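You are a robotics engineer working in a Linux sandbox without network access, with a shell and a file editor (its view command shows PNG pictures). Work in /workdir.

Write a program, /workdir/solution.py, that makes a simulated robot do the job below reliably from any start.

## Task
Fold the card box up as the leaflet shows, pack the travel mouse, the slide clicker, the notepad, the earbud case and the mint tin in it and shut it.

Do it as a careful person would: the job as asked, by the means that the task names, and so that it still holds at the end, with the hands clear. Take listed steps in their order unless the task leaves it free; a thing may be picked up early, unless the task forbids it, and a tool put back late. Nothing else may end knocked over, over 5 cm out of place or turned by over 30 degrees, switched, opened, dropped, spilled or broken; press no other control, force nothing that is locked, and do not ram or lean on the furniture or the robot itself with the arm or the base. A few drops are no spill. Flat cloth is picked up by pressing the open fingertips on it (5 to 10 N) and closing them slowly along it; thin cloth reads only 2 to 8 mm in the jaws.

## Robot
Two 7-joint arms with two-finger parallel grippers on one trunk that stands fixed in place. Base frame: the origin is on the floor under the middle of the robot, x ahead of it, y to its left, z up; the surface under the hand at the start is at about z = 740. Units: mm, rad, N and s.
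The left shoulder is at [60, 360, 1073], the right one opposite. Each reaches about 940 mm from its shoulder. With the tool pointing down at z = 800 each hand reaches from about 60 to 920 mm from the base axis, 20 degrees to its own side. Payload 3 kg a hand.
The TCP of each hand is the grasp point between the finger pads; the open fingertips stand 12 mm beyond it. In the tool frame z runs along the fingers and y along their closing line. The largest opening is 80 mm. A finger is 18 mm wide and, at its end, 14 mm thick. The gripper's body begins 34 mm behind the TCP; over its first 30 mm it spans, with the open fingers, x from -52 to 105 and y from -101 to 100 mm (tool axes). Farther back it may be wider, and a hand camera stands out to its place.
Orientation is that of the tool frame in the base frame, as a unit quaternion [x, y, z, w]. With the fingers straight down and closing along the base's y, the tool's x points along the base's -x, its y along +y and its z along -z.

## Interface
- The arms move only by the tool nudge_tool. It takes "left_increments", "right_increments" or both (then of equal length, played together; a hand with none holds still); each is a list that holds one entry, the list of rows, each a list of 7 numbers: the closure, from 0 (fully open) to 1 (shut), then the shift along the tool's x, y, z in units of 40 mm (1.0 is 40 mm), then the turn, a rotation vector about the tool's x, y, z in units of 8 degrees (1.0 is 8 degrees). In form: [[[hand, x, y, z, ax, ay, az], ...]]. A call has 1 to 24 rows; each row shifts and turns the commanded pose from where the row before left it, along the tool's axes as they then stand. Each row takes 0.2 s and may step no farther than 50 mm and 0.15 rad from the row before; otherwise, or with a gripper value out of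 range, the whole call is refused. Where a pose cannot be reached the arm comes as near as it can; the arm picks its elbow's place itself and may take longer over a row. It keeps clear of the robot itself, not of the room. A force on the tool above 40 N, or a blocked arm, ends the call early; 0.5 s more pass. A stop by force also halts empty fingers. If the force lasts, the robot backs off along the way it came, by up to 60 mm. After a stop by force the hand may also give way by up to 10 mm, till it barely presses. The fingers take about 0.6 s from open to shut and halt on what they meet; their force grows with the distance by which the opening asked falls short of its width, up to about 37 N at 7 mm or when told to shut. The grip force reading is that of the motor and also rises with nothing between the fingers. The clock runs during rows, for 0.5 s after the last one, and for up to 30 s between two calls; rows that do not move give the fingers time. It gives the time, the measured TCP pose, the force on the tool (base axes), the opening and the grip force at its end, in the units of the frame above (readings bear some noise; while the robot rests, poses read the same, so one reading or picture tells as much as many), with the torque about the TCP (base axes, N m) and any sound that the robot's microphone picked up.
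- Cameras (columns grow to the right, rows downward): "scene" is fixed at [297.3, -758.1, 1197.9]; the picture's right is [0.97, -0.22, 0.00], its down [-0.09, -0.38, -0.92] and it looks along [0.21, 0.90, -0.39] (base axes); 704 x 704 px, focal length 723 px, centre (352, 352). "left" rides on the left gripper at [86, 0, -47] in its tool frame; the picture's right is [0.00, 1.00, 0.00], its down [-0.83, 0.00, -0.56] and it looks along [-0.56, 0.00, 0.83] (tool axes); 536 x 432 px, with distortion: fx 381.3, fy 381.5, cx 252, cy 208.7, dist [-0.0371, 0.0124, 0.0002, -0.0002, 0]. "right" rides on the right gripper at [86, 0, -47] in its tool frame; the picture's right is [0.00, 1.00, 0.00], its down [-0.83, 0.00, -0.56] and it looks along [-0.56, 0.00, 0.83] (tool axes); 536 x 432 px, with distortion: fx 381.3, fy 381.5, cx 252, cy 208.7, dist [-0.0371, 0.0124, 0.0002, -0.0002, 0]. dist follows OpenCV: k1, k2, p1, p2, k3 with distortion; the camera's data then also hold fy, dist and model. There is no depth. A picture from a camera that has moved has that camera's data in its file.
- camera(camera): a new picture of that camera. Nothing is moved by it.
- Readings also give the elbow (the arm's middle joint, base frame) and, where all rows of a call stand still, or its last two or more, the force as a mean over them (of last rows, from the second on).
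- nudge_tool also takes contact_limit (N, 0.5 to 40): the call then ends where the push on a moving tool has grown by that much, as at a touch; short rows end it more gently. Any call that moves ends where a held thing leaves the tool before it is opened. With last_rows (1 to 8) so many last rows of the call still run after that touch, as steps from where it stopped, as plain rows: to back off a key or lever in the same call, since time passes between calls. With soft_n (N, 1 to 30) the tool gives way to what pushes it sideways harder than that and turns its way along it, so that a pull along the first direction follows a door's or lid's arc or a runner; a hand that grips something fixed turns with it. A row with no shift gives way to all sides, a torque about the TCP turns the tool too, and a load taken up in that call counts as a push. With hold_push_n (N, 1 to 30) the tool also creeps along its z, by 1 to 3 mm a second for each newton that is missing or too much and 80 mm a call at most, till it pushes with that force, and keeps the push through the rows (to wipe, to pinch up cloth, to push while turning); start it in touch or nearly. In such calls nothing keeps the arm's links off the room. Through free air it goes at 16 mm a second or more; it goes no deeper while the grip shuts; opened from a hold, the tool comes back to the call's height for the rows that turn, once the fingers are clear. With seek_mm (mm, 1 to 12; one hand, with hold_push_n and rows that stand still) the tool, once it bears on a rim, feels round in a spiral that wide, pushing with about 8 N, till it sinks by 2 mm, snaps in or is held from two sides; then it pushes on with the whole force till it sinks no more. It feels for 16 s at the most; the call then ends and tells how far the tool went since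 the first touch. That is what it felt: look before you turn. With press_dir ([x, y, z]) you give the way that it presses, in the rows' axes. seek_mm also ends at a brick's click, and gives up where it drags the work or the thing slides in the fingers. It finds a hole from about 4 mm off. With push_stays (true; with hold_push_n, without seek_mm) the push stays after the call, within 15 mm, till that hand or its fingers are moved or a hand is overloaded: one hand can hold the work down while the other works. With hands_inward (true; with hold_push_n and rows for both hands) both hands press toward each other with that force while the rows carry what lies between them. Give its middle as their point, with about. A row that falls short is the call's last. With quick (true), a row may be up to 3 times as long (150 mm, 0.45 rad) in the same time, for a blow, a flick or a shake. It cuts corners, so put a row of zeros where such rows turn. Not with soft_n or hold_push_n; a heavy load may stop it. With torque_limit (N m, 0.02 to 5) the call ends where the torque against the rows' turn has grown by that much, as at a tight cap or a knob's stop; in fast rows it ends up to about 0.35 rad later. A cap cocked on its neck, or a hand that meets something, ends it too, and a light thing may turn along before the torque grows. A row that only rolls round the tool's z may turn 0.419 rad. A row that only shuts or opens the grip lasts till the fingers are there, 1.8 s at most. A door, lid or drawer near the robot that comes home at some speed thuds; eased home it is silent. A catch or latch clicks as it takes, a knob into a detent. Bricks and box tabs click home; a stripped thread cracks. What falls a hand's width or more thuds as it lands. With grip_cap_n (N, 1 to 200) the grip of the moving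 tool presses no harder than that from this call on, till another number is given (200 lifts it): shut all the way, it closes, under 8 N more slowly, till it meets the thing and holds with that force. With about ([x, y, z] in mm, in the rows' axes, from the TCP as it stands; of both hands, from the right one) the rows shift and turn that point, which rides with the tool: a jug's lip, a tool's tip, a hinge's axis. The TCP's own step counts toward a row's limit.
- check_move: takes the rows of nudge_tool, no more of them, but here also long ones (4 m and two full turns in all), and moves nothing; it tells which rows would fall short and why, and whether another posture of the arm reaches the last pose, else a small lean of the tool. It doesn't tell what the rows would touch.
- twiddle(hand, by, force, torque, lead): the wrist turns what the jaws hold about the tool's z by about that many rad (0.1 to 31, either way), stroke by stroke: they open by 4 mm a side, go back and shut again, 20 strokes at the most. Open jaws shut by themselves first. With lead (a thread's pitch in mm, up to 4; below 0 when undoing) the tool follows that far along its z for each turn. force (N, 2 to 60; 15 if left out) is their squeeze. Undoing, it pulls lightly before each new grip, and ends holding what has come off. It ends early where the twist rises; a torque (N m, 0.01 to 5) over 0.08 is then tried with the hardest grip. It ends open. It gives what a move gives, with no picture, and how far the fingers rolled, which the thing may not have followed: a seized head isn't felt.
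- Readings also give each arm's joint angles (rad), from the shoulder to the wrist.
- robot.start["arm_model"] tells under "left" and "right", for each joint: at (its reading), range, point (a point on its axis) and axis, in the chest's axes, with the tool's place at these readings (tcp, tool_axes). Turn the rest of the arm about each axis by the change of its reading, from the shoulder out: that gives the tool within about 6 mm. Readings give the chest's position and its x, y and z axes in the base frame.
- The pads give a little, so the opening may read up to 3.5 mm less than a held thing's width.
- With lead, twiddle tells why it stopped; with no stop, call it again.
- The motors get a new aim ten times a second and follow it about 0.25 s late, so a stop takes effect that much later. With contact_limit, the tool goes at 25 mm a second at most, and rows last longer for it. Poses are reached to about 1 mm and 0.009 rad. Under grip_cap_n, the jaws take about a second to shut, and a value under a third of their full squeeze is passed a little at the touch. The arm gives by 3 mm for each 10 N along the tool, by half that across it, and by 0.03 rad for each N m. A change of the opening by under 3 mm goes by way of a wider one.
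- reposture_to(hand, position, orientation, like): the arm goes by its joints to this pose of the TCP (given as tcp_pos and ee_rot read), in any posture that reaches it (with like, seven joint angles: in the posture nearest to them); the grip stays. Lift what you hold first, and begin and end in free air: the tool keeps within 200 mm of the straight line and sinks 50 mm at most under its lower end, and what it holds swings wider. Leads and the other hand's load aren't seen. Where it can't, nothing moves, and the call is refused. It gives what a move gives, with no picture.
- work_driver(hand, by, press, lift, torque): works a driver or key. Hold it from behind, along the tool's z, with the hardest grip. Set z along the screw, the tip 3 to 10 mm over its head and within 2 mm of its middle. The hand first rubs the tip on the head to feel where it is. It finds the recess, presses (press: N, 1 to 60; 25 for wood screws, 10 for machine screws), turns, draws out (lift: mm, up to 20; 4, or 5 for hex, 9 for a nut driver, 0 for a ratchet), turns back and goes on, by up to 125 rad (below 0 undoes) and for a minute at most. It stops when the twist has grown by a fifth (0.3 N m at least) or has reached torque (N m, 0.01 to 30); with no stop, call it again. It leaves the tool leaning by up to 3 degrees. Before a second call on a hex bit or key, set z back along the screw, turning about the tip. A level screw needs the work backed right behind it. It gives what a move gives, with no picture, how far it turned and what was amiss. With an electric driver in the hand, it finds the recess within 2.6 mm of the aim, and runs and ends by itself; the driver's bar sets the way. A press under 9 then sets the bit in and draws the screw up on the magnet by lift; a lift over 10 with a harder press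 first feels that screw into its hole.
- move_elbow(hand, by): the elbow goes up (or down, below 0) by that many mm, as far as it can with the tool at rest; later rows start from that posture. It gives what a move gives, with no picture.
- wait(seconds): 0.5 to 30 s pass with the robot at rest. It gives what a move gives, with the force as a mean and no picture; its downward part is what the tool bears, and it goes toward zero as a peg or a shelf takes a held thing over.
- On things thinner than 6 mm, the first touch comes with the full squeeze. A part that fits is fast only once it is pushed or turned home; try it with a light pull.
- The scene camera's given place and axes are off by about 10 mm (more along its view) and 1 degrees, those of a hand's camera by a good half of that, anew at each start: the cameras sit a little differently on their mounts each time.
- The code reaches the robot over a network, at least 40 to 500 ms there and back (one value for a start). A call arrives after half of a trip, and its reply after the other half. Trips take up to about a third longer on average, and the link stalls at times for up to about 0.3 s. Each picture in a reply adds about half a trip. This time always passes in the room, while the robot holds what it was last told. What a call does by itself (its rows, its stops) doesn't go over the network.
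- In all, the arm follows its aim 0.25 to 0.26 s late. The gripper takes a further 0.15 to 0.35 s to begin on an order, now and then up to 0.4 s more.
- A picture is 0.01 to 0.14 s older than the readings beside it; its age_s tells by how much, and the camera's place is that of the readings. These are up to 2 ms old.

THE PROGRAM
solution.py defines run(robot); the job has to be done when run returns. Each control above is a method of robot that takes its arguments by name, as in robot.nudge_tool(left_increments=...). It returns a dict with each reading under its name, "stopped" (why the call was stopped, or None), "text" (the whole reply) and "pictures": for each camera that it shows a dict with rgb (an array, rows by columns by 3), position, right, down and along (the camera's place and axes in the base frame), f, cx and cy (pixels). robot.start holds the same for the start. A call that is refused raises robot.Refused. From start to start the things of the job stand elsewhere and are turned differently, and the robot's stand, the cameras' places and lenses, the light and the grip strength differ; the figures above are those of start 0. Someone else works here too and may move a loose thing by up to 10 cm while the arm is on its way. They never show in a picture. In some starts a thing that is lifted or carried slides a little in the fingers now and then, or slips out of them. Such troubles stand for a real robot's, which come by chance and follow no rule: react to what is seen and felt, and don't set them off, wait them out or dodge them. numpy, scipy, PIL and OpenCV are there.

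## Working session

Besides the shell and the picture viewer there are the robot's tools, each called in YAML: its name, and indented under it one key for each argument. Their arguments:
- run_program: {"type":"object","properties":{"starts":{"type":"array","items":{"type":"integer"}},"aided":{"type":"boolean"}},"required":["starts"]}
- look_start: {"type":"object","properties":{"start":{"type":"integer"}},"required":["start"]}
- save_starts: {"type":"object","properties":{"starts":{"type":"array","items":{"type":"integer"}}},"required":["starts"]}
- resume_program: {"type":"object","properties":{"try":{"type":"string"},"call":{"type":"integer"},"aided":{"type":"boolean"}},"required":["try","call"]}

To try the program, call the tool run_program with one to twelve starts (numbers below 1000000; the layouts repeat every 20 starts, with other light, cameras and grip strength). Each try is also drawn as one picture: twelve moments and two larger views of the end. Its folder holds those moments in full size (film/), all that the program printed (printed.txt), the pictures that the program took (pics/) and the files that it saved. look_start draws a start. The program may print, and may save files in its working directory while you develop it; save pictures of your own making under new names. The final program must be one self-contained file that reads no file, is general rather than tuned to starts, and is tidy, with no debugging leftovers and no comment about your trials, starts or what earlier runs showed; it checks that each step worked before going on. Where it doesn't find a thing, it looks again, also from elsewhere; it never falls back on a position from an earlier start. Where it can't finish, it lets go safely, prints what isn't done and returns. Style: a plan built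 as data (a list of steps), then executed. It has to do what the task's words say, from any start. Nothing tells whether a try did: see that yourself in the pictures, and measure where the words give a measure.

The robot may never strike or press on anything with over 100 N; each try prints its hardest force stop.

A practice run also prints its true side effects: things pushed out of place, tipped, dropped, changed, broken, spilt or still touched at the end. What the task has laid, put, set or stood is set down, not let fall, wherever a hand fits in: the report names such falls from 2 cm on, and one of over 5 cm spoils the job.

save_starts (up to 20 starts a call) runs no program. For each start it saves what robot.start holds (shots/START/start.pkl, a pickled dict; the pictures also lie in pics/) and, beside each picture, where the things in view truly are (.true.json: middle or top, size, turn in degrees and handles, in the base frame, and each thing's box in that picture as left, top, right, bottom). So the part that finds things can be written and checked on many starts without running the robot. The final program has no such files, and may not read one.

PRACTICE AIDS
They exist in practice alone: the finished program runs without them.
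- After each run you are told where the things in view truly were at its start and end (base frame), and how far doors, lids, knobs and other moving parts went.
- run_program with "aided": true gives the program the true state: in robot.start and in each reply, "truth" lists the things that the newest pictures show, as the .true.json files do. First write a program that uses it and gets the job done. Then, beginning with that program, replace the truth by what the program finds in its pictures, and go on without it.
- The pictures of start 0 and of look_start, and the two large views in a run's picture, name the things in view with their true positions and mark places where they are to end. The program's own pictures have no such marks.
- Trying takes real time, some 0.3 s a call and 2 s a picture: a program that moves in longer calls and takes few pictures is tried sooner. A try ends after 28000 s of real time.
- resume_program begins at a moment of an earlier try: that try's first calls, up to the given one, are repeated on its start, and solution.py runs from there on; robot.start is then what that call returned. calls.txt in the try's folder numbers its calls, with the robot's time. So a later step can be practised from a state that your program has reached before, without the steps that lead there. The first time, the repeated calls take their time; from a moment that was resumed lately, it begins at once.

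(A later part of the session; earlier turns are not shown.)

```bash
cd /workdir; cat dev/m.py
```

```text
import numpy as np
from scipy.spatial.transform import Rotation as Rot
from PIL import Image
np.set_printoptions(precision=1,suppress=True,linewidth=200)
HANDS=('left','right'); UP=np.array([0,0,1.])
def R_of(q): return Rot.from_quat(q).as_matrix()
def unit(v):
    v=np.array(v,float); return v/np.linalg.norm(v)
def frame(z,x):
    z=unit(z); x=np.array(x,float); x=unit(x-z*(x@z))
    return np.column_stack([x,np.cross(z,x),z])
def rot(axis,deg): return Rot.from_rotvec(unit(axis)*np.radians(deg)).as_matrix()
def sind(a): return np.sin(np.radians(a))
def cosd(a): return np.cos(np.radians(a))
def v3(v): return np.array([v[0],v[1],0.])
class Stop(Exception): pass
class Rig:
    def __init__(s,robot):
        s.r=robot; s.last=robot.start; s.T={}; s.note(robot.start)
        s.arm={h:Arm(s,h) for h in HANDS}
    def note(s,r):
        for t in r.get('truth') or []: s.T[t['name'].replace('card box ','')]=t
    def call(s,name,**k):
        s.last=getattr(s.r,name)(**k); s.note(s.last); return s.last
    def shot(s,c):
        r=s.r.camera(camera=c); s.note(r); return r['pictures'][c]
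    def fix(s):
        bx=s.T['card box']; s.yaw=bx['yaw']; s.Rb=rot(UP,s.yaw); s.o=np.array([*bx['centre'][:2],740.])
    def W(s,p): return s.o+s.Rb@np.array(p,float)
    def L(s,p): return s.Rb.T@(np.array(p)-s.o)
    def ang(s,n): return s.T[n]['now'] if n in s.T else None
    def angles(s,tag=''):
        b=s.T['card box']
        print('   BOX',tag,'t=%.0f'%s.last['t'],b['centre'],b['yaw'],b['tilt'],{k:t['now'] for k,t in s.T.items() if 'now' in t and abs(t['now'])>1})
    def extra(s):
        return ' | '.join(l for l in s.last['text'].split('\n') if not l.startswith(('t:','left_','right_','chest','stopped in','stops so')) and 'joints allow' not in l)[:160]
class Arm:
    def __init__(s,rig,h):
        s.b=rig; s.h=h; s.gap_aim=80 if s.gap>78 else (0 if rig.last[h+'_grip_force']>5 else s.gap); s.sync()
    pos=property(lambda s:np.array(s.b.last[s.h+'_tcp_pos']))
    ori=property(lambda s:R_of(s.b.last[s.h+'_ee_rot']))
    gap=property(lambda s:s.b.last[s.h+'_finger_gap'])
    F=property(lambda s:np.array(s.b.last.get(s.h+'_mean force',s.b.last[s.h+'_ft_force'])))
    M=property(lambda s:np.array(s.b.last[s.h+'_wrist_torque']))
    q=property(lambda s:np.array(s.b.last[s.h+'_joint angles']))
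    def sync(s): s.p,s.R=s.pos,s.ori
    def rows(s,way,step,ang):
        p0,R0=s.p,s.R; rows=[]
        for w in way:
            p,R=np.array(w[0],float),w[1]
            if len(w)>2: s.gap_aim=w[2]
            rv=Rot.from_matrix(R0.T@R).as_rotvec()
            n=int(max(1,np.ceil(np.linalg.norm(p-p0)/step),np.ceil(np.linalg.norm(rv)/ang))); Rc=R0
            for i in range(n):
                rows.append([float(v) for v in [1-s.gap_aim/80,*(Rc.T@((p-p0)/n)/40),*(rv/n/np.radians(8))]])
                Rc=Rc@Rot.from_rotvec(rv/n).as_matrix()
            p0,R0=p,R
        return rows
    def go(s,way,gap=None,step=45,ang=0.14,rest=0,ok=False,again=3,**kw):
        if gap is not None: s.gap_aim=gap
        rows=s.rows(way,step,ang)+[[1-s.gap_aim/80,0,0,0,0,0,0]]*rest
        for i in range(0,len(rows),24):
            r=s.b.call('nudge_tool',**{s.h+'_increments':[rows[i:i+24]]},**kw)
            if r['stopped']: break
        s.p,s.R=np.array(way[-1][0],float),way[-1][1]
        if r['stopped'] or s.b.extra(): print('  !',s.h,(r['stopped'] or '')[:70],s.b.extra(),'err',s.pos-s.p)
        if r['stopped'] and 'left the tool' in r['stopped'] and again:
            s.sync(); k=int(np.argmin([np.linalg.norm(np.array(w[0])-s.p) for w in way]))
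            return s.go(way[min(k+1,len(way)-1):],gap,step,ang,rest,ok,again-1,**kw)
        if r['stopped'] or 'out of reach' in r['text']:
            s.sync()
            if not ok: raise Stop
        return r['stopped']
    def grip(s,gap,rest=0,**kw): return s.go([(s.p,s.R)],gap,rest=rest,**kw)
    def shift(s,d,**kw): return s.go([(s.p+np.array(d,float),s.R)],**kw)
    def travel(s,p,R,gap=None,z=860):
        """Up, across while turning the short way that the wrist allows, down."""
        s.sync(); p=np.array(p,float); top=max(z,p[2]); a=np.array([*s.p[:2],max(s.p[2],top)]); c=np.array([*p[:2],top])
        sh=np.array([60,360 if s.h=='left' else -360]); sg=1 if s.h=='left' else -1
        def head(p,R):
            az=np.degrees(np.arctan2(p[1]-sh[1],p[0]-sh[0])); hd=np.degrees(np.arctan2(-R[1,0],-R[0,0]))
            q7=(sg*(hd-az)+45+180)%360-180-45
            return az+sg*q7
        h0,h1=head(s.p,s.R),head(p,R); down=lambda h:rot(UP,h)@frame([0,0,-1],[-1,0,0])
        t0=Rot.from_matrix(down(h0).T@s.R).as_rotvec(); t1=Rot.from_matrix(down(h1).T@R).as_rotvec()
        n=int(max(1,np.ceil(abs(h1-h0)/30)))
        way=[(a,s.R,s.gap_aim)] if a[2]-s.p[2]>3 else []
        g=s.gap_aim if gap is None else gap
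        way+=[(a+(c-a)*u,down(h0+(h1-h0)*u)@Rot.from_rotvec(t0+(t1-t0)*u).as_matrix(),g) for u in np.linspace(0,1,n+1)[1:]]
        if top-p[2]>1: way.append((p,R,g))
        s.go(way); s.sync()
    def park(s):
        s.travel([420,480,1000] if s.h=='left' else [400,-250,1020],frame([0,0,-1],[-1,0,0]),80)
class Crease:
    def __init__(s,b,name,H,out,cam,length):
        s.b=b; s.name=name; s.H=v3(H); s.out=v3(out); s.cam=v3(cam); s.len=length; s.ax=np.cross(s.out,UP)
    def at(s,x,z,tau): return (s.b.W(s.H+s.out*x+UP*z), s.b.Rb@rot(s.ax,tau)@frame([0,0,-1],s.cam))
    def on(s,r,phi,tau,pen=0): return s.at(r*cosd(phi),1.5+r*sind(phi)-pen,tau)
    def ledge(s,x,z,tau,g): return s.at(x-cosd(tau)*g/2+6*sind(tau),z-sind(tau)*g/2-6*cosd(tau),tau)
    def st(s,a,tag):
        b=s.b; o=b.Rb@s.out; t=b.T.get(s.name); p=b.L(a.pos)-s.H
        pv=(b.L(t['pivot'])-s.H) if t else np.zeros(3); y=a.ori[:,1]*np.sign(a.ori[:,1]@o)
        tip=b.L(a.pos+12.2*a.ori[:,2]+y*a.gap/2)-s.H
        print('  %s %-6s phi %s gap %.1f grip %.0f F %.1f %.1f M %.2f tau %.1f tcp %.1f %.1f otip %.1f %.2f piv %.1f %.0f'%(s.name,tag,b.ang(s.name),a.gap,b.last[a.h+'_grip_force'],a.F@o,a.F[2],a.M@(b.Rb@s.ax),np.degrees(np.arcsin(y[2])),p@s.out,p[2],tip@s.out,tip[2],pv@s.out,pv[2]))
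def pin(a,at,cam,pen=11,lean=0):
    b=a.b; R=b.Rb@rot(np.cross(v3(cam),UP),lean)@frame([0,0,-1],v3(cam)); p=b.W([*at,3])-R[:,2]*12
    a.travel(p+UP*30,R,80); a.go([(p+UP*4,R)]); a.go([(p-UP*pen,R)],step=2.5,rest=2); print('  pin',a.F)
def ear(a,sx,sy,flip,top=150,hold=2,r=44,z=36):
    b=a.b; name=('left ' if sx<0 else 'right ')+('front' if sy<0 else 'back')+' ear'; side=('left' if sx<0 else 'right')+' side'
    def at(psi):
        e=np.array([-sx*sind(psi),sy*cosd(psi),0])
        return (b.W(np.array([sx*97.5,sy*79.8,z])+e*r),b.Rb@frame([0,0,-1],e*flip))
    def st(tag): print('  ',name,tag,b.ang(name),'side',b.ang(side),'F',b.Rb.T@a.F,'Mz',a.M[2],'gap',a.gap,'box',b.L(b.T['card box']['centre']),b.T['card box']['yaw'],'q7 %.2f'%a.q[6])
    p,R=at(-5); a.travel(p+UP*40,R,40); b.shot(a.h); a.go([(p,R)],step=15); a.grip(0,grip_cap_n=200); st('held')
    a.go([at(f) for f in np.linspace(-5,120,17)[1:]],rest=1); st('120')
    a.go([at(f) for f in np.linspace(120,top,5)[1:]],rest=1); st('top')
    if hold: b.call('wait',seconds=hold)
    a.go([at(f) for f in np.linspace(top,90,9)[1:]],rest=1); st('back')
    a.grip(30); st('open'); a.shift(UP*40); st('SET')
def slide(a,x,y,cam=(0,-1)):
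    b=a.b; pin(a,(0,0),cam,pen=4); b.fix()
    d=np.array([x,y,740])-b.o; a.go([(a.p+d*u,a.R) for u in (.04,.12,.88,.96,1)],step=8,rest=1); a.shift(UP*30); b.fix()
def hook(a,c,x,z0,z1,tau=-17):
    """Bring the top of the outer pad under the flap's edge and lift it."""
    a.travel(*c.ledge(x+14,z0+45,tau,80),80)
    a.go([c.ledge(x+14,z0,tau,80)],step=15); c.st(a,'beside')
    a.go([c.ledge(x-7,z0,tau,80),c.ledge(x-7,z1,tau,80)],step=8); c.st(a,'hooked')
def clasp(a,c):
    a.grip(0,grip_cap_n=200); c.st(a,'clasp')
    if a.gap<1.2: raise Stop
def seat(a,c,tau=-17):
    """Lower the held flap until its crease bears on the table; returns the grasp's distance from the crease."""
    b=a.b; a.sync(); a.go([(a.p-UP*45,a.R)],step=5,contact_limit=7,ok=True); c.st(a,'seat')
    r=(b.L(a.pos)[2]-1.5)/cosd(tau); p=b.L(a.pos)-c.H; b.o=b.o+b.Rb@c.out*(p@c.out-r*cosd(90+tau))
    return r
def raise_flap(a,c,r,top=105,tau=-17):
    b=a.b
    a.go([c.on(r,f,f-90,5) for f in np.linspace(90+tau,top,6)],rest=1); c.st(a,'raised')
    b.call('wait',seconds=2)
    a.go([c.on(r,90,0,-2)]); a.grip(50); b.o=b.o-b.Rb@c.out*13; c.st(a,'open')
def fold(a,c,f0=53,top=148,hold=3,over=14,t0=-28):
    """Take the raised flap by its edge, turn it over and press it down."""
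    b=a.b; E=np.array([c.len*cosd(f0),1.5+c.len*sind(f0)]); u=np.array([-sind(t0),cosd(t0)]); y=np.array([cosd(t0),sind(t0)])
    t=E+u*(12.2-over)-y*3
    a.go([(a.p+UP*20,a.R,50),(*c.at(*(t+u*16),t0),50),(*c.at(*(t+u*16),t0),32),c.at(*t,t0)],step=10,rest=1); c.st(a,'about')
    a.grip(0); c.st(a,'shut')
    a.shift(UP*12); r=seat(a,c,t0); print('   r',r)
    tmax=np.degrees(np.arctan2(r+34,101)-np.arcsin(4/np.hypot(r+34,101)))
    a.go([c.on(r,f,f-90,np.interp(f,[66,100],[3,8])) for f in np.linspace(90+t0,90+tmax,11)[1:]],rest=1); c.st(a,'over')
    a.grip(0,1,grip_cap_n=12)
    tau=lambda f:tmax-(f-90-tmax)*0.45
    for f in np.linspace(90+tmax,top,4)[1:]:
        a.go([c.on(r,f,tau(f),10)],step=3,rest=2); c.st(a,'top%d'%f)
    if hold: b.call('wait',seconds=hold)
    a.go([c.on(r,f,min(tau(f),f-90),np.interp(f,[100,top],[0,8])) for f in np.linspace(top,92,9)[1:]],rest=1,ok=True); c.st(a,'back')
    a.grip(30,grip_cap_n=200); c.st(a,'SET')
def hold_wall(a,c,r):
    p,R=c.on(r,90,0)
    if np.linalg.norm(a.pos-p)>60: a.travel(p+UP*45,R,30)
    else: a.go([(a.p+UP*15,a.R),(p+UP*15,R)],30)
    a.sync(); a.go([(p,R)],30,step=15); a.grip(0,grip_cap_n=200)
    a.held=(a.b.L(a.p),a.b.Rb.T@a.R)
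def carry(a,x=None,y=None,yaw=None,axis=(1,0,0),pivot=(0,0,0),tilts=(0,)):
    """Move the box that this hand holds: along the table, or tipped about a line."""
    b=a.b; p,R=a.held; o,y0=b.o.copy(),b.yaw; way=[]; pivot=np.array(pivot,float)
    if x is not None:
        for u in np.linspace(0,1,7)[1:]:
            b.o=o+(np.array([x,y,740])-o)*u; b.yaw=y0+(yaw-y0)*u; b.Rb=rot(UP,b.yaw); way.append((b.W(p),b.Rb@R))
    for t in tilts:
        Q=rot(axis,t); way.append((b.W(pivot+Q@(p-pivot)),b.Rb@Q@R))
    a.go(way,step=15,ang=0.07,rest=1)
class Tilted:
    """The box frame turned about a line."""
    def __init__(s,b,axis,pivot,deg): s.b=b; s.Q=rot(axis,deg); s.pv=np.array(pivot,float); s.Rb=b.Rb@s.Q
    def W(s,p): return s.b.W(s.pv+s.Q@(np.array(p,float)-s.pv))
def chain(theta,psi):
    """Place of the inner wall's crease (outward, up), from the front crease."""
    m=(theta+psi)/2
    return np.array([49.9*cosd(theta)+6*cosd(m),1.5+49.9*sind(theta)+6*sind(m)])
def fst(a,tag):
    b=a.b; p=b.L(a.pos); t=b.T['card box']
    print('   front',tag,[b.ang(n) for n in ('front wall','wall top','inner wall')],'ears',b.ang('left front ear'),b.ang('right front ear'),'sides',b.ang('left side'),b.ang('right side'),'back',b.ang('back wall'),'F',b.Rb.T@a.F,'gap',a.gap,'tcp',p,'box',b.L(t['centre']),t['yaw'],t['tilt'],b.extra())
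def roll_in(a,X=0,r=32):
    b=a.b; g=Crease(b,'front wall',(X,-81.5),(0,-1),(-1,0),50)
    def pose(theta,psi,tau,gap=None,pen=0,slack=1,lift=0):
        off=1.5-pen+max(0,14*sind(180+tau-psi))
        c=chain(theta,psi)+r*np.array([cosd(psi),sind(psi)])+off*np.array([sind(psi),-cosd(psi)])
        if gap is None: gap=(1.5+slack-c[0])/cosd(tau)
        t=c+np.array([cosd(tau),sind(tau)])*gap/2+np.array([-sind(tau),cosd(tau)])*12.2
        return (*g.at(t[0],t[1]+lift,tau),float(gap))
    p=pose(50,95,-10,62,-14,lift=45); a.travel(*p); a.go([pose(50,95,-10,62,-14)],step=15); fst(a,'before')
    a.go([pose(*k,62) for k in ((50,95,-10),(61,115,-15),(72,135,-20))],step=10,rest=1); fst(a,'135')
    a.go([pose(*k,62) for k in ((82,155,-25),(85,168,-25))],step=10,rest=1); fst(a,'168')
    a.go([pose(90,180,-25)],step=5,rest=2); fst(a,'180')
    a.go([pose(90,200,-22)],step=5,rest=2); fst(a,'200'); b.shot('scene')
    a.go([pose(90,220,-15)],step=5,rest=2); fst(a,'220')
    a.go([pose(90,238,-8)],step=5,rest=2); fst(a,'238')
    a.go([pose(90,254,0)],step=5,rest=2); fst(a,'254'); b.shot('scene')
    a.go([pose(90,270,0,slack=0)[:2]],0,step=5,rest=3); fst(a,'270')
    a.grip(36); fst(a,'open'); a.shift(UP*60); b.shot('scene'); fst(a,'free')
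def hold_front(a,X=0):
    b=a.b; p,R=b.W([X,-78.5,38]),b.Rb@frame([0,0,-1],[-1,0,0])
    a.travel(p+UP*45,R,40); a.go([(p,R)],step=15); a.grip(0,grip_cap_n=200); a.held=(b.L(a.p),b.Rb.T@a.R)
def lid_pose(b,beta,lam,s,tilt,off=0):
    al=beta+lam; d=np.array([0,cosd(al),sind(al)]); n=np.array([0,-sind(al),cosd(al)])
    c=np.array([0,81.3+49.2*cosd(beta),1.5+49.2*sind(beta)])+d*s-n*(1.5+off)
    z=np.array([0,-sind(tilt),-cosd(tilt)]); x=np.array([0,-cosd(tilt),sind(tilt)])
    return (b.W(c-12.2*z-8.5*np.tanh(8*(n@x))*x),b.Rb@frame(z,x))
def lst(a,tag):
    b=a.b; t=b.T['card box']
    print('   lid',tag,[b.ang(n) for n in ('back wall','lid','lid flap','left lid wing','right lid wing')],'ears',b.ang('left back ear'),b.ang('right back ear'),'top',b.ang('wall top'),'F',b.Rb.T@a.F,'tcp',b.L(a.pos),'box',b.L(t['centre']),t['yaw'],t['tilt'],b.extra())
def otip(c,x,z,tau,g):
    """Pose that puts the inner corner of the outer fingertip at (x, z)."""
    return (*c.at(x-cosd(tau)*g/2-12.2*sind(tau),z-sind(tau)*g/2+12.2*cosd(tau),tau),g)
def push_over(a,c,top,hold,f0=50,r=27,gap=50):
    """Push a raised flap over with the sides of both fingertips."""
    b=a.b; R=b.Rb@frame([0,0,-1],-c.out)
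    P=lambda x,z:(b.W(c.H+c.out*(x+8.5)+UP*(z+12.2)),R)
    arc=lambda f,pen:P(r*cosd(f)+1.5*sind(f),1.5+r*sind(f)-1.5*cosd(f)-pen)
    def st(tag): print('   push',tag,b.ang(c.name),'F',b.Rb.T@a.F,'tcp',b.L(a.pos)-c.H,'piv',b.L(b.T[c.name]['pivot'])-c.H,'lid',b.ang('lid'),b.ang('back wall'))
    x0=c.len*cosd(f0)+10
    a.travel(*P(x0,70),gap); a.go([P(x0,24)],step=15); a.go([arc(90,0)],step=6,rest=1); st(90)
    pen=lambda f:np.interp(f,[90,170],[1,6])
    for lo,hi in ((90,120),(120,145),(145,top)):
        a.go([arc(f,pen(f)) for f in np.linspace(lo,hi,5)[1:]],rest=2,ok=True); st(hi)
    b.call('wait',seconds=hold); st('held')
    a.go([arc(f,pen(f)-2) for f in np.linspace(top,90,9)[1:]]+[P(12,30)],rest=2,ok=True); st('SET')
ITEMS=[('travel mouse',0,54,(-40,33),'Y',0),('slide clicker',0,32,(-34,-30),'Y',0),('notepad',0,50,(53,-21),'Y',0),('earbud case',90,44,(47,40),'X',0),('mint tin',90,42,(50,-21),'Y',20)]
def pack(a,name,turn,w,at,line,on):
    b=a.b; b.shot('scene'); t=b.T[name]; yaw=t['yaw']+turn-90
    yaw=(yaw+90-20)%180-90+20
    R=rot(UP,yaw)@frame([0,0,-1],[-1,0,0]); p=np.array([*t['centre'][:2],740+19.5])
    a.travel(p+UP*50,R,min(80,w+24),z=900); b.shot(a.h); a.go([(p,R)],step=15); F0=a.F; a.grip(0,grip_cap_n=20); a.shift(UP*60,rest=3); print(name,'gap',a.gap,'F',a.F,F0)
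    R=b.Rb@frame([0,0,-1],[-1,0,0] if line=='Y' else [0,-1,0]); p=b.W([*at,3+on+19.5])
    a.travel(p+UP*55,R,z=880); a.go([(p+UP*6,R)],step=15); a.go([(p-UP*3,R)],step=3,contact_limit=3,ok=True); print(' set',b.L(a.pos),a.F)
    a.grip(w+5,rest=1,grip_cap_n=200); a.shift(UP*70); b.shot(a.h); t=b.T[name]; print(' ->',b.L(t['centre']),t['yaw'],t['tilt'],b.L(b.T['card box']['centre']))
def slant(b,y,z,tilt,X=0):
    d=np.array([0,sind(tilt),-cosd(tilt)])
    return (b.W(np.array([X,y,z])-12.2*d),b.Rb@frame(d,[0,np.sign(tilt),0]))
def both(b,wl,wr,rest=1):
    L,R=b.arm['left'],b.arm['right']; rl,rr=L.rows(wl,50,1),R.rows(wr,50,1)
    z=lambda a:[[1-a.gap_aim/80,0,0,0,0,0,0]]*rest
    r=b.call('nudge_tool',left_increments=[rl+z(L)],right_increments=[rr+z(R)])
    L.p,L.R=wl[-1][:2]; R.p,R.R=wr[-1][:2]
    if r['stopped'] or b.extra(): print('  !!',r['stopped'],b.extra())
def lid2(b,gam,roll,press,rear=3):
    d=np.array([0,-cosd(gam),sind(gam)]); n=np.array([0,-sind(gam),-cosd(gam)])
    c=np.array([0,81.3,50.7])+d*(rear+47*abs(sind(roll)))-n*13.7-UP*press
    return (b.W(c),b.Rb@frame(n,rot(n,roll)@d))
def tuck(b,gam,f,r):
    h=np.array([81.3-152.5*cosd(gam),50.7+152.5*sind(gam)]); d=180-gam+f
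    c=h+r*np.array([cosd(d),sind(d)])+1.5*np.array([sind(d),-cosd(d)])-8.5*np.array([cosd(55),sind(55)])
    return slant(b,c[0],c[1],55)
```

```bash
cd /workdir; for n in 025 026 028 029 030 031 032 033 034; do d=$(ls -d runs/${n}_*); echo "=== $d"; awk '/^def run/{p=1} p' $d/solution.py; done; cat dev/p.sh dev/util.py dev/kin.py dev/crop.py
```

```text
=== runs/025_start10
def run(robot):
    b=Rig(robot); L,R=b.arm['left'],b.arm['right']
    try:
        b.fix()
        c=Crease(b,'left side',(-96.5,-10),(-1,0),(0,-1),48.5)
        hook(R,c,48.5,-2.5,36); clasp(R,c,47,36); b.angles()
        r=seat(R,c); raise_flap(R,c,r); fold(R,c); b.angles()
    except Stop: b.angles('STOP')
=== runs/026_start10
def run(robot):
    b=Rig(robot); L,R=b.arm['left'],b.arm['right']
    try:
        b.shot('scene'); b.fix()
        c=Crease(b,'left side',(-96.5,-10),(-1,0),(0,-1),48.5)
        hold_wall(R,c,42); b.angles('held')
        carry(R,535,170,0); b.angles('carried')
        carry(R,axis=(0,1,0),pivot=(-96.5,0,1.5),tilts=(-8,-16,-24)); b.angles('propped')
        d=Crease(b,'right side',(96.5,10),(1,0),(0,1),48.5)
        L.travel(*d.ledge(62,110,-17,80),80); b.shot('left'); b.shot('scene')
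        L.go([d.ledge(62,27,-17,80)],step=15); d.st(L,'beside'); b.angles()
        L.go([d.ledge(40,27,-17,80),d.ledge(40,36,-17,80)],step=8); d.st(L,'hooked'); b.angles()
        carry(R,axis=(0,1,0),pivot=(-96.5,0,1.5),tilts=(-16,)); R.grip(30); b.angles('released')
        R.shift(-R.R[:,2]*45); R.park(); b.shot('scene'); d.st(L,'hooked')
        clasp(L,d,47,36); b.angles()
        r=seat(L,d); raise_flap(L,d,r); fold(L,d); b.angles()
    except Stop: b.angles('STOP')
=== runs/028_start10
def run(robot):
    b=Rig(robot); L,R=b.arm['left'],b.arm['right']
    try:
        b.shot('scene'); b.fix(); edge=405
        c=Crease(b,'left side',(-96.5,-30),(-1,0),(0,-1),48.5)
        hold_wall(R,c,42); b.angles('held')
        carry(R,edge+56,170,0); b.angles('carried')
        carry(R,axis=(0,1,0),pivot=(-56,0,0),tilts=(-4,-8,-11)); b.angles('propped'); print(R.F)
        d=Crease(b,'right side',(96.5,10),(1,0),(0,1),48.5)
        L.travel(*d.ledge(62,110,-17,60),60); b.shot('left'); b.shot('scene')
        L.go([d.ledge(62,26,-17,60)],step=15); d.st(L,'beside'); b.angles()
        L.go([d.ledge(39,26,-17,60),d.ledge(39,36,-17,60)],step=8); d.st(L,'hooked'); b.angles()
        R.grip(70); b.angles('released'); clasp(L,d); b.angles()
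        R.shift(-R.R[:,2]*45); R.shift([0,-300,20]); R.park(); b.shot('scene'); d.st(L,'hooked')
        r=seat(L,d); raise_flap(L,d,r); fold(L,d,hold=8); b.angles()
        b.fix(); hold_wall(L,d,42); carry(L,edge+120,170,0); L.grip(30); L.shift(UP*40); b.angles('carried'); b.fix()
        pin(L,(0,215),(0,1))
        ear(R,-1,-1,1); ear(R,1,-1,1); b.angles()
    except Stop: b.angles('STOP')
=== runs/029_start10
def run(robot):
    b=Rig(robot); L,R=b.arm['left'],b.arm['right']
    try:
        b.shot('scene'); b.fix(); edge=405
        L.shift(UP*70); pin(R,(0,-160),(0,-1),pen=8)
        ear(L,1,1,1); ear(L,-1,1,-1); R.shift(UP*80); b.angles(); b.fix()
        d=Crease(b,'right side',(96.5,25),(1,0),(0,1),48.5)
        hold_wall(L,d,42); carry(L,edge+120,270,0); b.angles('carried')
        carry(L,axis=(0,1,0),pivot=(-96.5,0,0),tilts=(-6,-12,-18)); b.angles('propped')
        for n in ('inner wall','front wall','wall top'): print(n,b.L(b.T[n]['centre']),b.L(b.T[n]['pivot']))
        t=Tilted(b,(0,1,0),(-96.5,0,0),-18)
        f=Crease(t,'inner wall',(60,-137.4),(0,-1),(-1,0),48)
        R.travel(*f.ledge(62,50,-25,80),80); b.shot('right'); b.shot('scene')
        R.go([f.ledge(62,-12,-25,80)],step=15); fst(R,'beside')
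        R.go([f.ledge(39,-12,-25,80),f.ledge(39,6,-25,80)],step=8); fst(R,'hooked'); b.shot('scene')
    except Stop: b.angles('STOP')
=== runs/030_start10
def run(robot):
    b=Rig(robot); L,R=b.arm['left'],b.arm['right']
    try:
        b.shot('scene'); b.fix(); edge=405
        L.held=(b.L(L.p),b.Rb.T@L.R)
        carry(L,axis=(0,1,0),pivot=(-130,0,0),tilts=(-6,-12,-17)); b.angles('propped')
        for n in ('inner wall','front wall','wall top'): print(n,b.L(b.T[n]['centre']),b.L(b.T[n]['pivot']))
        t=Tilted(b,(0,1,0),(-130,0,0),-17); X=15
        f=Crease(t,'inner wall',(X,-137.4),(0,-1),(-1,0),48)
        R.travel(*f.ledge(62,50,-25,74),74); b.shot('right'); b.shot('scene')
        R.go([f.ledge(62,-10,-25,74)],step=15); fst(R,'beside')
        R.go([f.ledge(39,-10,-25,74),f.ledge(39,6,-25,74)],step=8); fst(R,'hooked')
        L.grip(60); fst(R,'freed'); R.grip(0); fst(R,'clasped'); b.shot('scene')
        L.shift(UP*40); L.travel(b.W([0,220,140]),b.Rb@frame([0,0,-1],[0,1,0]),80)
        f=Crease(b,'inner wall',(X,-137.4),(0,-1),(-1,0),48)
        R.go([f.at(0,50,0)],step=8,ang=0.07,rest=1); fst(R,'level')
        R.go([f.at(0,10,0)],step=5,contact_limit=7,ok=True); fst(R,'seat'); r=b.L(R.pos)[2]-1.5-4; print(r)
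        b.fix(); pin(L,(0,200),(0,1),pen=9); b.fix(); fst(R,'pinned')
        g=Crease(b,'front wall',(b.L(R.pos)[0],-81.5),(0,-1),(-1,0),50)
        def held(theta,psi):
            c=chain(theta,psi)+r*np.array([cosd(psi),sind(psi)]); return g.at(c[0],c[1],psi-90)
        psi=lambda th:90+max(0,th-20)*0.45
        for ths in ((10,20,30),(40,50,60),(70,80),(86,90)):
            R.go([held(th,psi(th)) for th in ths],rest=1); fst(R,'th%d'%ths[-1])
        b.shot('scene'); b.call('wait',seconds=3)
        R.go([held(th,p) for th,p in ((80,112),(70,103),(60,94),(52,86))],rest=1); fst(R,'back')
        R.grip(30); fst(R,'open'); R.shift(-R.R[:,2]*40); fst(R,'free'); b.shot('scene')
    except Stop: b.angles('STOP')
=== runs/031_start10
def run(robot):
    b=Rig(robot); L,R=b.arm['left'],b.arm['right']
    try:
        b.shot('scene'); b.fix(); edge=405
        r=b.L(R.pos)[2]-1.5-3; print(r)
        R.go([(R.p+np.array([-10,-140,0]),R.R)],step=12,rest=1); b.fix(); fst(R,'drawn')
        pin(L,(0,200),(0,1),pen=9); b.fix(); fst(R,'pinned')
        g=Crease(b,'front wall',(b.L(R.pos)[0],-81.5),(0,-1),(-1,0),50)
        def held(theta,psi,pen=0):
            c=chain(theta,psi)+r*np.array([cosd(psi),sind(psi)]); return g.at(c[0],c[1]-pen,psi-90)
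        psi=lambda th:90+max(0,th-20)*0.5
        for ths in ((10,20,30),(40,50,60),(70,80),(88,96)):
            R.go([held(th,psi(th),2) for th in ths],rest=1); fst(R,'th%d'%ths[-1])
        b.shot('scene'); b.call('wait',seconds=3)
        R.go([held(th,p) for th,p in ((80,120),(70,112),(60,104),(52,96))],rest=1); fst(R,'back')
        R.grip(30); fst(R,'open'); R.shift(-R.R[:,2]*40); fst(R,'free'); b.shot('scene')
    except Stop: b.angles('STOP')
=== runs/032_start10
def run(robot):
    b=Rig(robot); L,R=b.arm['left'],b.arm['right']
    try:
        b.fix(); roll_in(R)
    except Stop: b.angles('STOP')
=== runs/033_start10
def run(robot):
    b=Rig(robot); L,R=b.arm['left'],b.arm['right']
    try:
        b.shot('scene'); b.shot('right'); b.fix(); fst(R,'start')
        R.gap_aim=0; R.grip(0,1,grip_cap_n=10); fst(R,'soft')
        for k in range(9):
            R.shift(-UP*(4 if k<3 else 2.5),step=2,rest=2); fst(R,'down%d'%k)
            if R.F[2]>31: break
        R.grip(0,2,grip_cap_n=200); fst(R,'hard')
        R.grip(36); fst(R,'open'); R.shift(UP*70); b.shot('scene'); fst(R,'free')
    except Stop: b.angles('STOP')
=== runs/034_start10
def run(robot):
    b=Rig(robot); L,R=b.arm['left'],b.arm['right']
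    try:
        b.shot('scene'); b.shot('right'); b.fix(); fst(R,'start'); print(list(b.last))
        for k in range(9):
            R.shift(-UP*2.5,step=2,rest=2); fst(R,'down%d'%k)
            if R.F[2]>31: break
        print(b.last['text'])
        R.shift(UP*70); b.shot('scene'); fst(R,'free')
    except Stop: b.angles('STOP')
#!/bin/bash
d=$(ls -d runs/* | sort | tail -1); echo $d; cut -c1-${1:-230} $d/printed.txt; tail -1 $d/calls.txt
import numpy as np, json, cv2
from PIL import Image
def load(path):
    c=json.load(open(path+'.json')); c={k:(np.array(v) if isinstance(v,list) else v) for k,v in c.items()}
    c['rgb']=np.array(Image.open(path+'.png').convert('RGB')); return c
def project(c,P):
    d=np.asarray(P,float)-c['position']
    z=d@c['along']; x=d@c['right']/z; y=d@c['down']/z
    if 'dist' in c:
        k1,k2,p1,p2,k3=c['dist']; r2=x*x+y*y; g=1+k1*r2+k2*r2*r2+k3*r2**3
        x,y=x*g+2*p1*x*y+p2*(r2+2*x*x), y*g+p1*(r2+2*y*y)+2*p2*x*y
    return np.stack([c['cx']+c['f']*x,c['cy']+c.get('fy',c['f'])*y],-1)
def rectify(c,o,yaw,xr,yr,z,s=3):
    a=np.radians(yaw); X,Y=np.meshgrid(np.arange(xr[0],xr[1],1/s),np.arange(yr[0],yr[1],1/s),indexing='ij')
    P=np.stack([o[0]+X*np.cos(a)-Y*np.sin(a),o[1]+X*np.sin(a)+Y*np.cos(a),np.full_like(X,z)],-1)
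    uv=project(c,P).astype(np.float32)
    return cv2.remap(c['rgb'],uv[...,0],uv[...,1],cv2.INTER_CUBIC)
import numpy as np, pickle
from scipy.spatial.transform import Rotation as Rot
def rodr(a,t):
    K=np.array([[0,-a[2],a[1]],[a[2],0,-a[0]],[-a[1],a[0],0]]); return np.eye(3)+np.sin(t)*K+(1-np.cos(t))*K@K
class Kin:
    def __init__(s,m):
        s.at=np.array(m['at']); s.lo,s.hi=np.array(m['range']).T; s.pt=np.array(m['point'])+[0,0,1073]; s.ax=np.array(m['axis']); s.ax/=np.linalg.norm(s.ax,axis=1)[:,None]
        s.tcp=np.array(m['tcp'])+[0,0,1073]; s.R0=Rot.from_matrix(np.array(m['tool_axes']).T).as_matrix()
    def fk(s,q):
        R=np.eye(3); t=np.zeros(3); P=[];A=[]
        for i in range(7):
            P.append(R@s.pt[i]+t); A.append(R@s.ax[i]); Q=rodr(s.ax[i],q[i]-s.at[i]); t=R@(s.pt[i]-Q@s.pt[i])+t; R=R@Q
        return R@s.tcp+t,R@s.R0,np.array(P),np.array(A)
    def ik(s,q,p,R,it=30):
        q=q.copy()
        for k in range(it):
            tp,tR,P,A=s.fk(q); e=np.r_[(p-tp)/300,Rot.from_matrix(R@tR.T).as_rotvec()]
            if np.abs(e).max()<3e-4 and k>1: break
            J=np.vstack([np.cross(A,tp-P).T/300,A.T]); m=np.minimum(q-s.lo,s.hi-q)
            g=np.where(m<.35,(.35-m)*np.sign(s.lo+s.hi-2*q),0)*.5; g[2]-=.03*q[2]
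            free=np.ones(7)
            for _ in range(3):
                Jf=J*free; Ji=Jf.T@np.linalg.inv(Jf@Jf.T+1e-4*np.eye(6)); d=Ji@e+(np.eye(7)-Ji@Jf)@(g*free)*(k<it-8)
                d*=min(1,.3/max(1e-9,np.abs(d).max())); bad=((q+d>s.hi)|(q+d<s.lo))&(free>0)
                if not bad.any(): break
                free[bad]=0
            q=np.clip(q+d,s.lo,s.hi)
        tp,tR,_,_=s.fk(q)
        return q,np.linalg.norm(p-tp),np.degrees(Rot.from_matrix(R@tR.T).magnitude())
import sys,glob
from PIL import Image
# crop.py out x0 y0 x1 y1 scale files...
out=sys.argv[1]; x0,y0,x1,y1=map(int,sys.argv[2:6]); sc=float(sys.argv[6]); fs=sys.argv[7:]
ims=[Image.open(f).convert('RGB').crop((x0,y0,x1,y1)) for f in fs]
ims=[i.resize((int(i.width*sc),int(i.height*sc)),Image.LANCZOS) for i in ims]
n=len(ims); c=min(n,max(1,1600//ims[0].width)); r=(n+c-1)//c
W=Image.new('RGB',(c*ims[0].width,r*ims[0].height))
for k,i in enumerate(ims): W.paste(i,((k%c)*i.width,(k//c)*i.height))
W.save(out)
```

```bash
cd /workdir; for n in 035 036 037 038 046 047 049 050; do d=$(ls -d runs/${n}_*); echo "=== $d"; awk '/^def run/{p=1} p' $d/solution.py; done; ls runs/050_start10 runs/050_start10/* | head -30; ls pics
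```

```text
=== runs/035_start10
def run(robot):
    b=Rig(robot); L,R=b.arm['left'],b.arm['right']
    try:
        b.shot('scene'); b.fix(); edge=405
        L.shift(UP*60); L.travel([560,480,950],frame([0,0,-1],[0,1,0]),80)
        hold_front(R); carry(R,edge+102,50,0); R.grip(40); R.shift(UP*45); b.shot('scene'); b.fix()
        c=Crease(b,'left lid wing',(-92.5,215),(-1,0),(0,-1),40.5)
        hook(R,c,40.5,-2.5,30); b.shot('right'); clasp(R,c); r=seat(R,c); print(r); raise_flap(R,c,r,top=90); fold(R,c,f0=45,hold=8); b.angles()
        R.shift(UP*45); b.fix(); hold_front(R); carry(R,edge+125,50,0)
        carry(R,pivot=(0,-83,0),tilts=(4,8,11)); b.angles('pitched')
        d=Crease(b,'right lid wing',(92.5,215),(1,0),(0,1),40.5)
        L.travel(*d.ledge(54,110,-17,60),60); b.shot('left'); b.shot('scene'); d.st(L,'above'); b.angles()
        L.go([d.ledge(54,24,-17,60)],step=15); d.st(L,'beside'); b.angles()
    except Stop: b.angles('STOP')
=== runs/036_start10
def run(robot):
    b=Rig(robot); L,R=b.arm['left'],b.arm['right']
    try:
        b.shot('scene'); b.shot('left'); b.fix(); edge=405; b.o=np.array([530,50,740.]); b.yaw=0; b.Rb=np.eye(3)
        R.held=(np.array([0,-78.5,38]),frame([0,0,-1],[-1,0,0]))
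        def prop_take(d,name):
            L.travel(*d.ledge(d.len+14,110,-20,80),80); b.shot('left')
            L.go([d.ledge(d.len+14,25,-20,80)],step=15); d.st(L,'beside'); b.angles()
            L.go([d.ledge(d.len-9,25,-20,80),d.ledge(d.len-9,34,-20,80)],step=8); d.st(L,'hooked')
            carry(R,pivot=(0,-83,0),tilts=(4,0)); R.grip(70); d.st(L,'lowered'); clasp(L,d); b.angles()
            R.shift(UP*45)
            r=seat(L,d,-20); print(r); raise_flap(L,d,r,top=90,tau=-20); fold(L,d,f0=45,hold=8 if name=='flap' else 2); b.angles()
            L.shift(UP*45); b.shot('scene'); b.fix()
        prop_take(Crease(b,'right lid wing',(92.5,215),(1,0),(0,1),40.5),'wing')
        hold_front(R); carry(R,edge+125,50,0); carry(R,pivot=(0,-83,0),tilts=(4,8)); b.angles('pitched')
        prop_take(Crease(b,'lid flap',(0,283),(0,1),(-1,0),40),'flap')
    except Stop: b.angles('STOP')
=== runs/037_start10
def run(robot):
    b=Rig(robot); L,R=b.arm['left'],b.arm['right']
    try:
        b.shot('scene'); b.shot('left'); b.fix(); b.o+=np.array([4.5,0,0])
        c=Crease(b,'right lid wing',(92.5,215),(1,0),(0,1),40.5); a=L; r=40
        for f in (80,92,100,106,111,116,121):
            a.go([c.on(r,f,f-90,np.interp(f,[66,100],[2,8]))],rest=2); c.st(a,'f%d'%f); print(a.F,a.M,a.q)
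        b.shot('scene')
    except Stop: b.angles('STOP'); print(b.last['text'][-600:])
=== runs/038_start10
def run(robot):
    b=Rig(robot); L,R=b.arm['left'],b.arm['right']
    try:
        b.shot('scene'); b.shot('left'); b.fix(); edge=405
        def prop_take(d):
            L.travel(*d.ledge(d.len+14,110,-20,80),80); b.shot('left')
            L.go([d.ledge(d.len+14,25,-20,80)],step=15); d.st(L,'beside'); b.angles()
            L.go([d.ledge(d.len-9,25,-20,80),d.ledge(d.len-9,34,-20,80)],step=8); d.st(L,'hooked')
            carry(R,pivot=(0,-83,0),tilts=(4,0)); R.grip(70); d.st(L,'lowered'); clasp(L,d); b.angles()
            R.shift(UP*45)
        def rest(d,top,hold):
            r=seat(L,d,-20); print(r); raise_flap(L,d,r,top=92,tau=-20); fold(L,d,f0=47,hold=hold,top=top); b.angles()
            L.shift(UP*45); b.shot('scene'); b.fix()
        rest(Crease(b,'right lid wing',(92.5,215),(1,0),(0,1),40.5),138,2)
        hold_front(R); carry(R,edge+125,50,0); carry(R,pivot=(0,-83,0),tilts=(4,8)); b.angles('pitched')
        d=Crease(b,'lid flap',(0,283),(0,1),(-1,0),40); prop_take(d); rest(d,146,8)
    except Stop: b.angles('STOP')
=== runs/046_start10
def run(robot):
    b=Rig(robot); L,R=b.arm['left'],b.arm['right']
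    try:
        L.shift(UP*60); b.shot('scene'); b.fix(); edge=405
        hold_front(R); carry(R,edge+125,100,0); carry(R,pivot=(0,-83,0),tilts=(5,9,13)); b.angles('pitched')
        L.travel(*slant(b,345,100,-60),80,z=920); b.shot('scene'); lst(L,'above')
        L.go([slant(b,345,33,-60),slant(b,262,33,-60)],step=15); lst(L,'under')
        L.go([slant(b,262,48,-60)],step=15); carry(R,pivot=(0,-83,0),tilts=(8,4,0)); lst(L,'lowered')
        L.go([lid_pose(b,a*.86,a*.14,np.interp(a,[25,60],[140,128]),60) for a in (25,35,45,55,65,75,85,95,105)],step=20,rest=1); lst(L,'up')
        b.call('wait',seconds=10)
        L.go([lid_pose(b,a,0,128,60) for a in (85,70,55,40,32)],step=20,rest=1); L.shift([0,60,0]); lst(L,'back')
        R.grip(36); R.go([(b.W([0,-78.5,17.5]),R.R)],step=3,contact_limit=30,ok=True); lst(R,'press'); R.shift(UP*70); b.shot('scene'); b.fix(); lst(R,'free')
        for it in ITEMS: pack(R,*it)
        b.shot('scene'); b.angles()
    except Stop: b.angles('STOP')
=== runs/047_start10
def run(robot):
    b=Rig(robot); L,R=b.arm['left'],b.arm['right']
    try:
        b.shot('scene'); b.fix(); edge=405
        R.travel(b.W([0,-78.5,80]),b.Rb@frame([0,0,-1],[-1,0,0]),30); R.go([(b.W([0,-78.5,26]),R.R)],step=15)
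        for z in (20,17,14,11,8):
            R.go([(b.W([0,-78.5,z]),R.R)],step=2,rest=2,ok=True); lst(R,'press')
            if R.F[2]>27: break
        R.shift(UP*80); b.shot('scene'); b.fix(); lst(R,'free'); R.shift([0,-100,0])
        R.travel(*slant(b,-120,36,55),80); R.go([slant(b,-88.5,36,55)],step=10); b.shot('scene'); lst(R,'stop'); print(R.q)
        L.sync(); L.go([lid_pose(b,30,0,135,60)]+[lid_pose(b,a*.86,a*.14,np.interp(a,[60,100],[135,100]),60) for a in (45,60,75,90,100)],step=20,rest=2); lst(L,'up')
        for lam in (20,30,40,50,60,66):
            L.go([lid_pose(b,90,lam,np.interp(lam,[10,40],[100,70]),50)],step=15,rest=2,ok=True); lst(L,lam)
        b.shot('scene')
        R.go([slant(b,-125,40,55),slant(b,-125,92,55)],step=15); lst(L,'R off'); b.shot('scene')
        for y in (-95,-85,-78,-72):
            R.go([slant(b,y,92,55)],step=5,rest=2,ok=True); lst(R,'tuck'); print('     L',L.F)
        b.shot('scene')
    except Stop: b.angles('STOP')
=== runs/049_start10
def run(robot):
    b=Rig(robot); L,R=b.arm['left'],b.arm['right']
    try:
        b.shot('scene'); b.fix(); edge=405; lst(L,'start')
        L.go([lid2(b,45,0,0,65),lid2(b,42,20,0,35),lid2(b,38,40,0,3)],step=10,rest=2); lst(L,'rolled'); print(L.q)
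        L.go([lid2(b,30,40,3),lid2(b,24,40,9)],step=4,rest=2); lst(L,'pressed'); b.shot('scene')
        R.go([slant(b,-125,40,55),tuck(b,24,40,33)],step=15); lst(L,'R off'); b.shot('scene')
        for k in ((24,60,30),(22,80,30),(21,100,30),(18,104,26),(15,106,20),(12.5,108,15)):
            both(b,[lid2(b,k[0],40,9)],[tuck(b,*k)],3); lst(L,k); print('     R',R.F,b.L(R.pos))
        b.shot('scene'); R.shift([0,-30,0],step=8,rest=2); lst(L,'R off'); R.shift([0,-50,30]); b.shot('scene')
        for g in (8,3,0,-3):
            L.go([lid2(b,g,40,9)],step=5,rest=3,ok=True); lst(L,g); print(L.M)
        b.call('wait',seconds=3); lst(L,'held')
        L.shift(UP*14,step=4,rest=3); lst(L,'off'); L.shift(UP*25,step=10,rest=3); lst(L,'off'); L.shift(UP*100,step=20,rest=3); lst(L,'free'); b.call('wait',seconds=30); b.shot('scene'); b.shot('left'); lst(L,'later')
    except Stop: b.angles('STOP')
=== runs/050_start10
def run(robot):
    b=Rig(robot); L,R=b.arm['left'],b.arm['right']
    try:
        b.shot('scene'); b.fix(); L.park(); R.shift(UP*60)
        P=lambda z:(b.W([0,-78.5,z+12.2]),b.Rb@frame([0,0,-1],[0,1,0]))
        R.travel(*P(70),80); b.shot('right'); R.go([P(54)],step=8)
        for z in (50,47,44,42,40,38,36,34):
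            R.go([P(z)],step=2,rest=2,ok=True); lst(R,'press'); print(b.ang('inner wall'))
            if R.F[2]>34: break
        R.shift(UP*40); b.shot('scene'); lst(R,'free'); b.call('wait',seconds=30); lst(R,'later'); print(b.ang('inner wall'))
    except Stop: b.angles('STOP')
runs/050_start10/calls.txt
runs/050_start10/film.png
runs/050_start10/printed.txt
runs/050_start10/solution.py

runs/050_start10:
calls.txt
film.png
printed.txt
solution.py
blank.png
g.png
leaf.png
leafall.png
plan.png
rect.png
sheet0.png
sheet1.png
t.png
```

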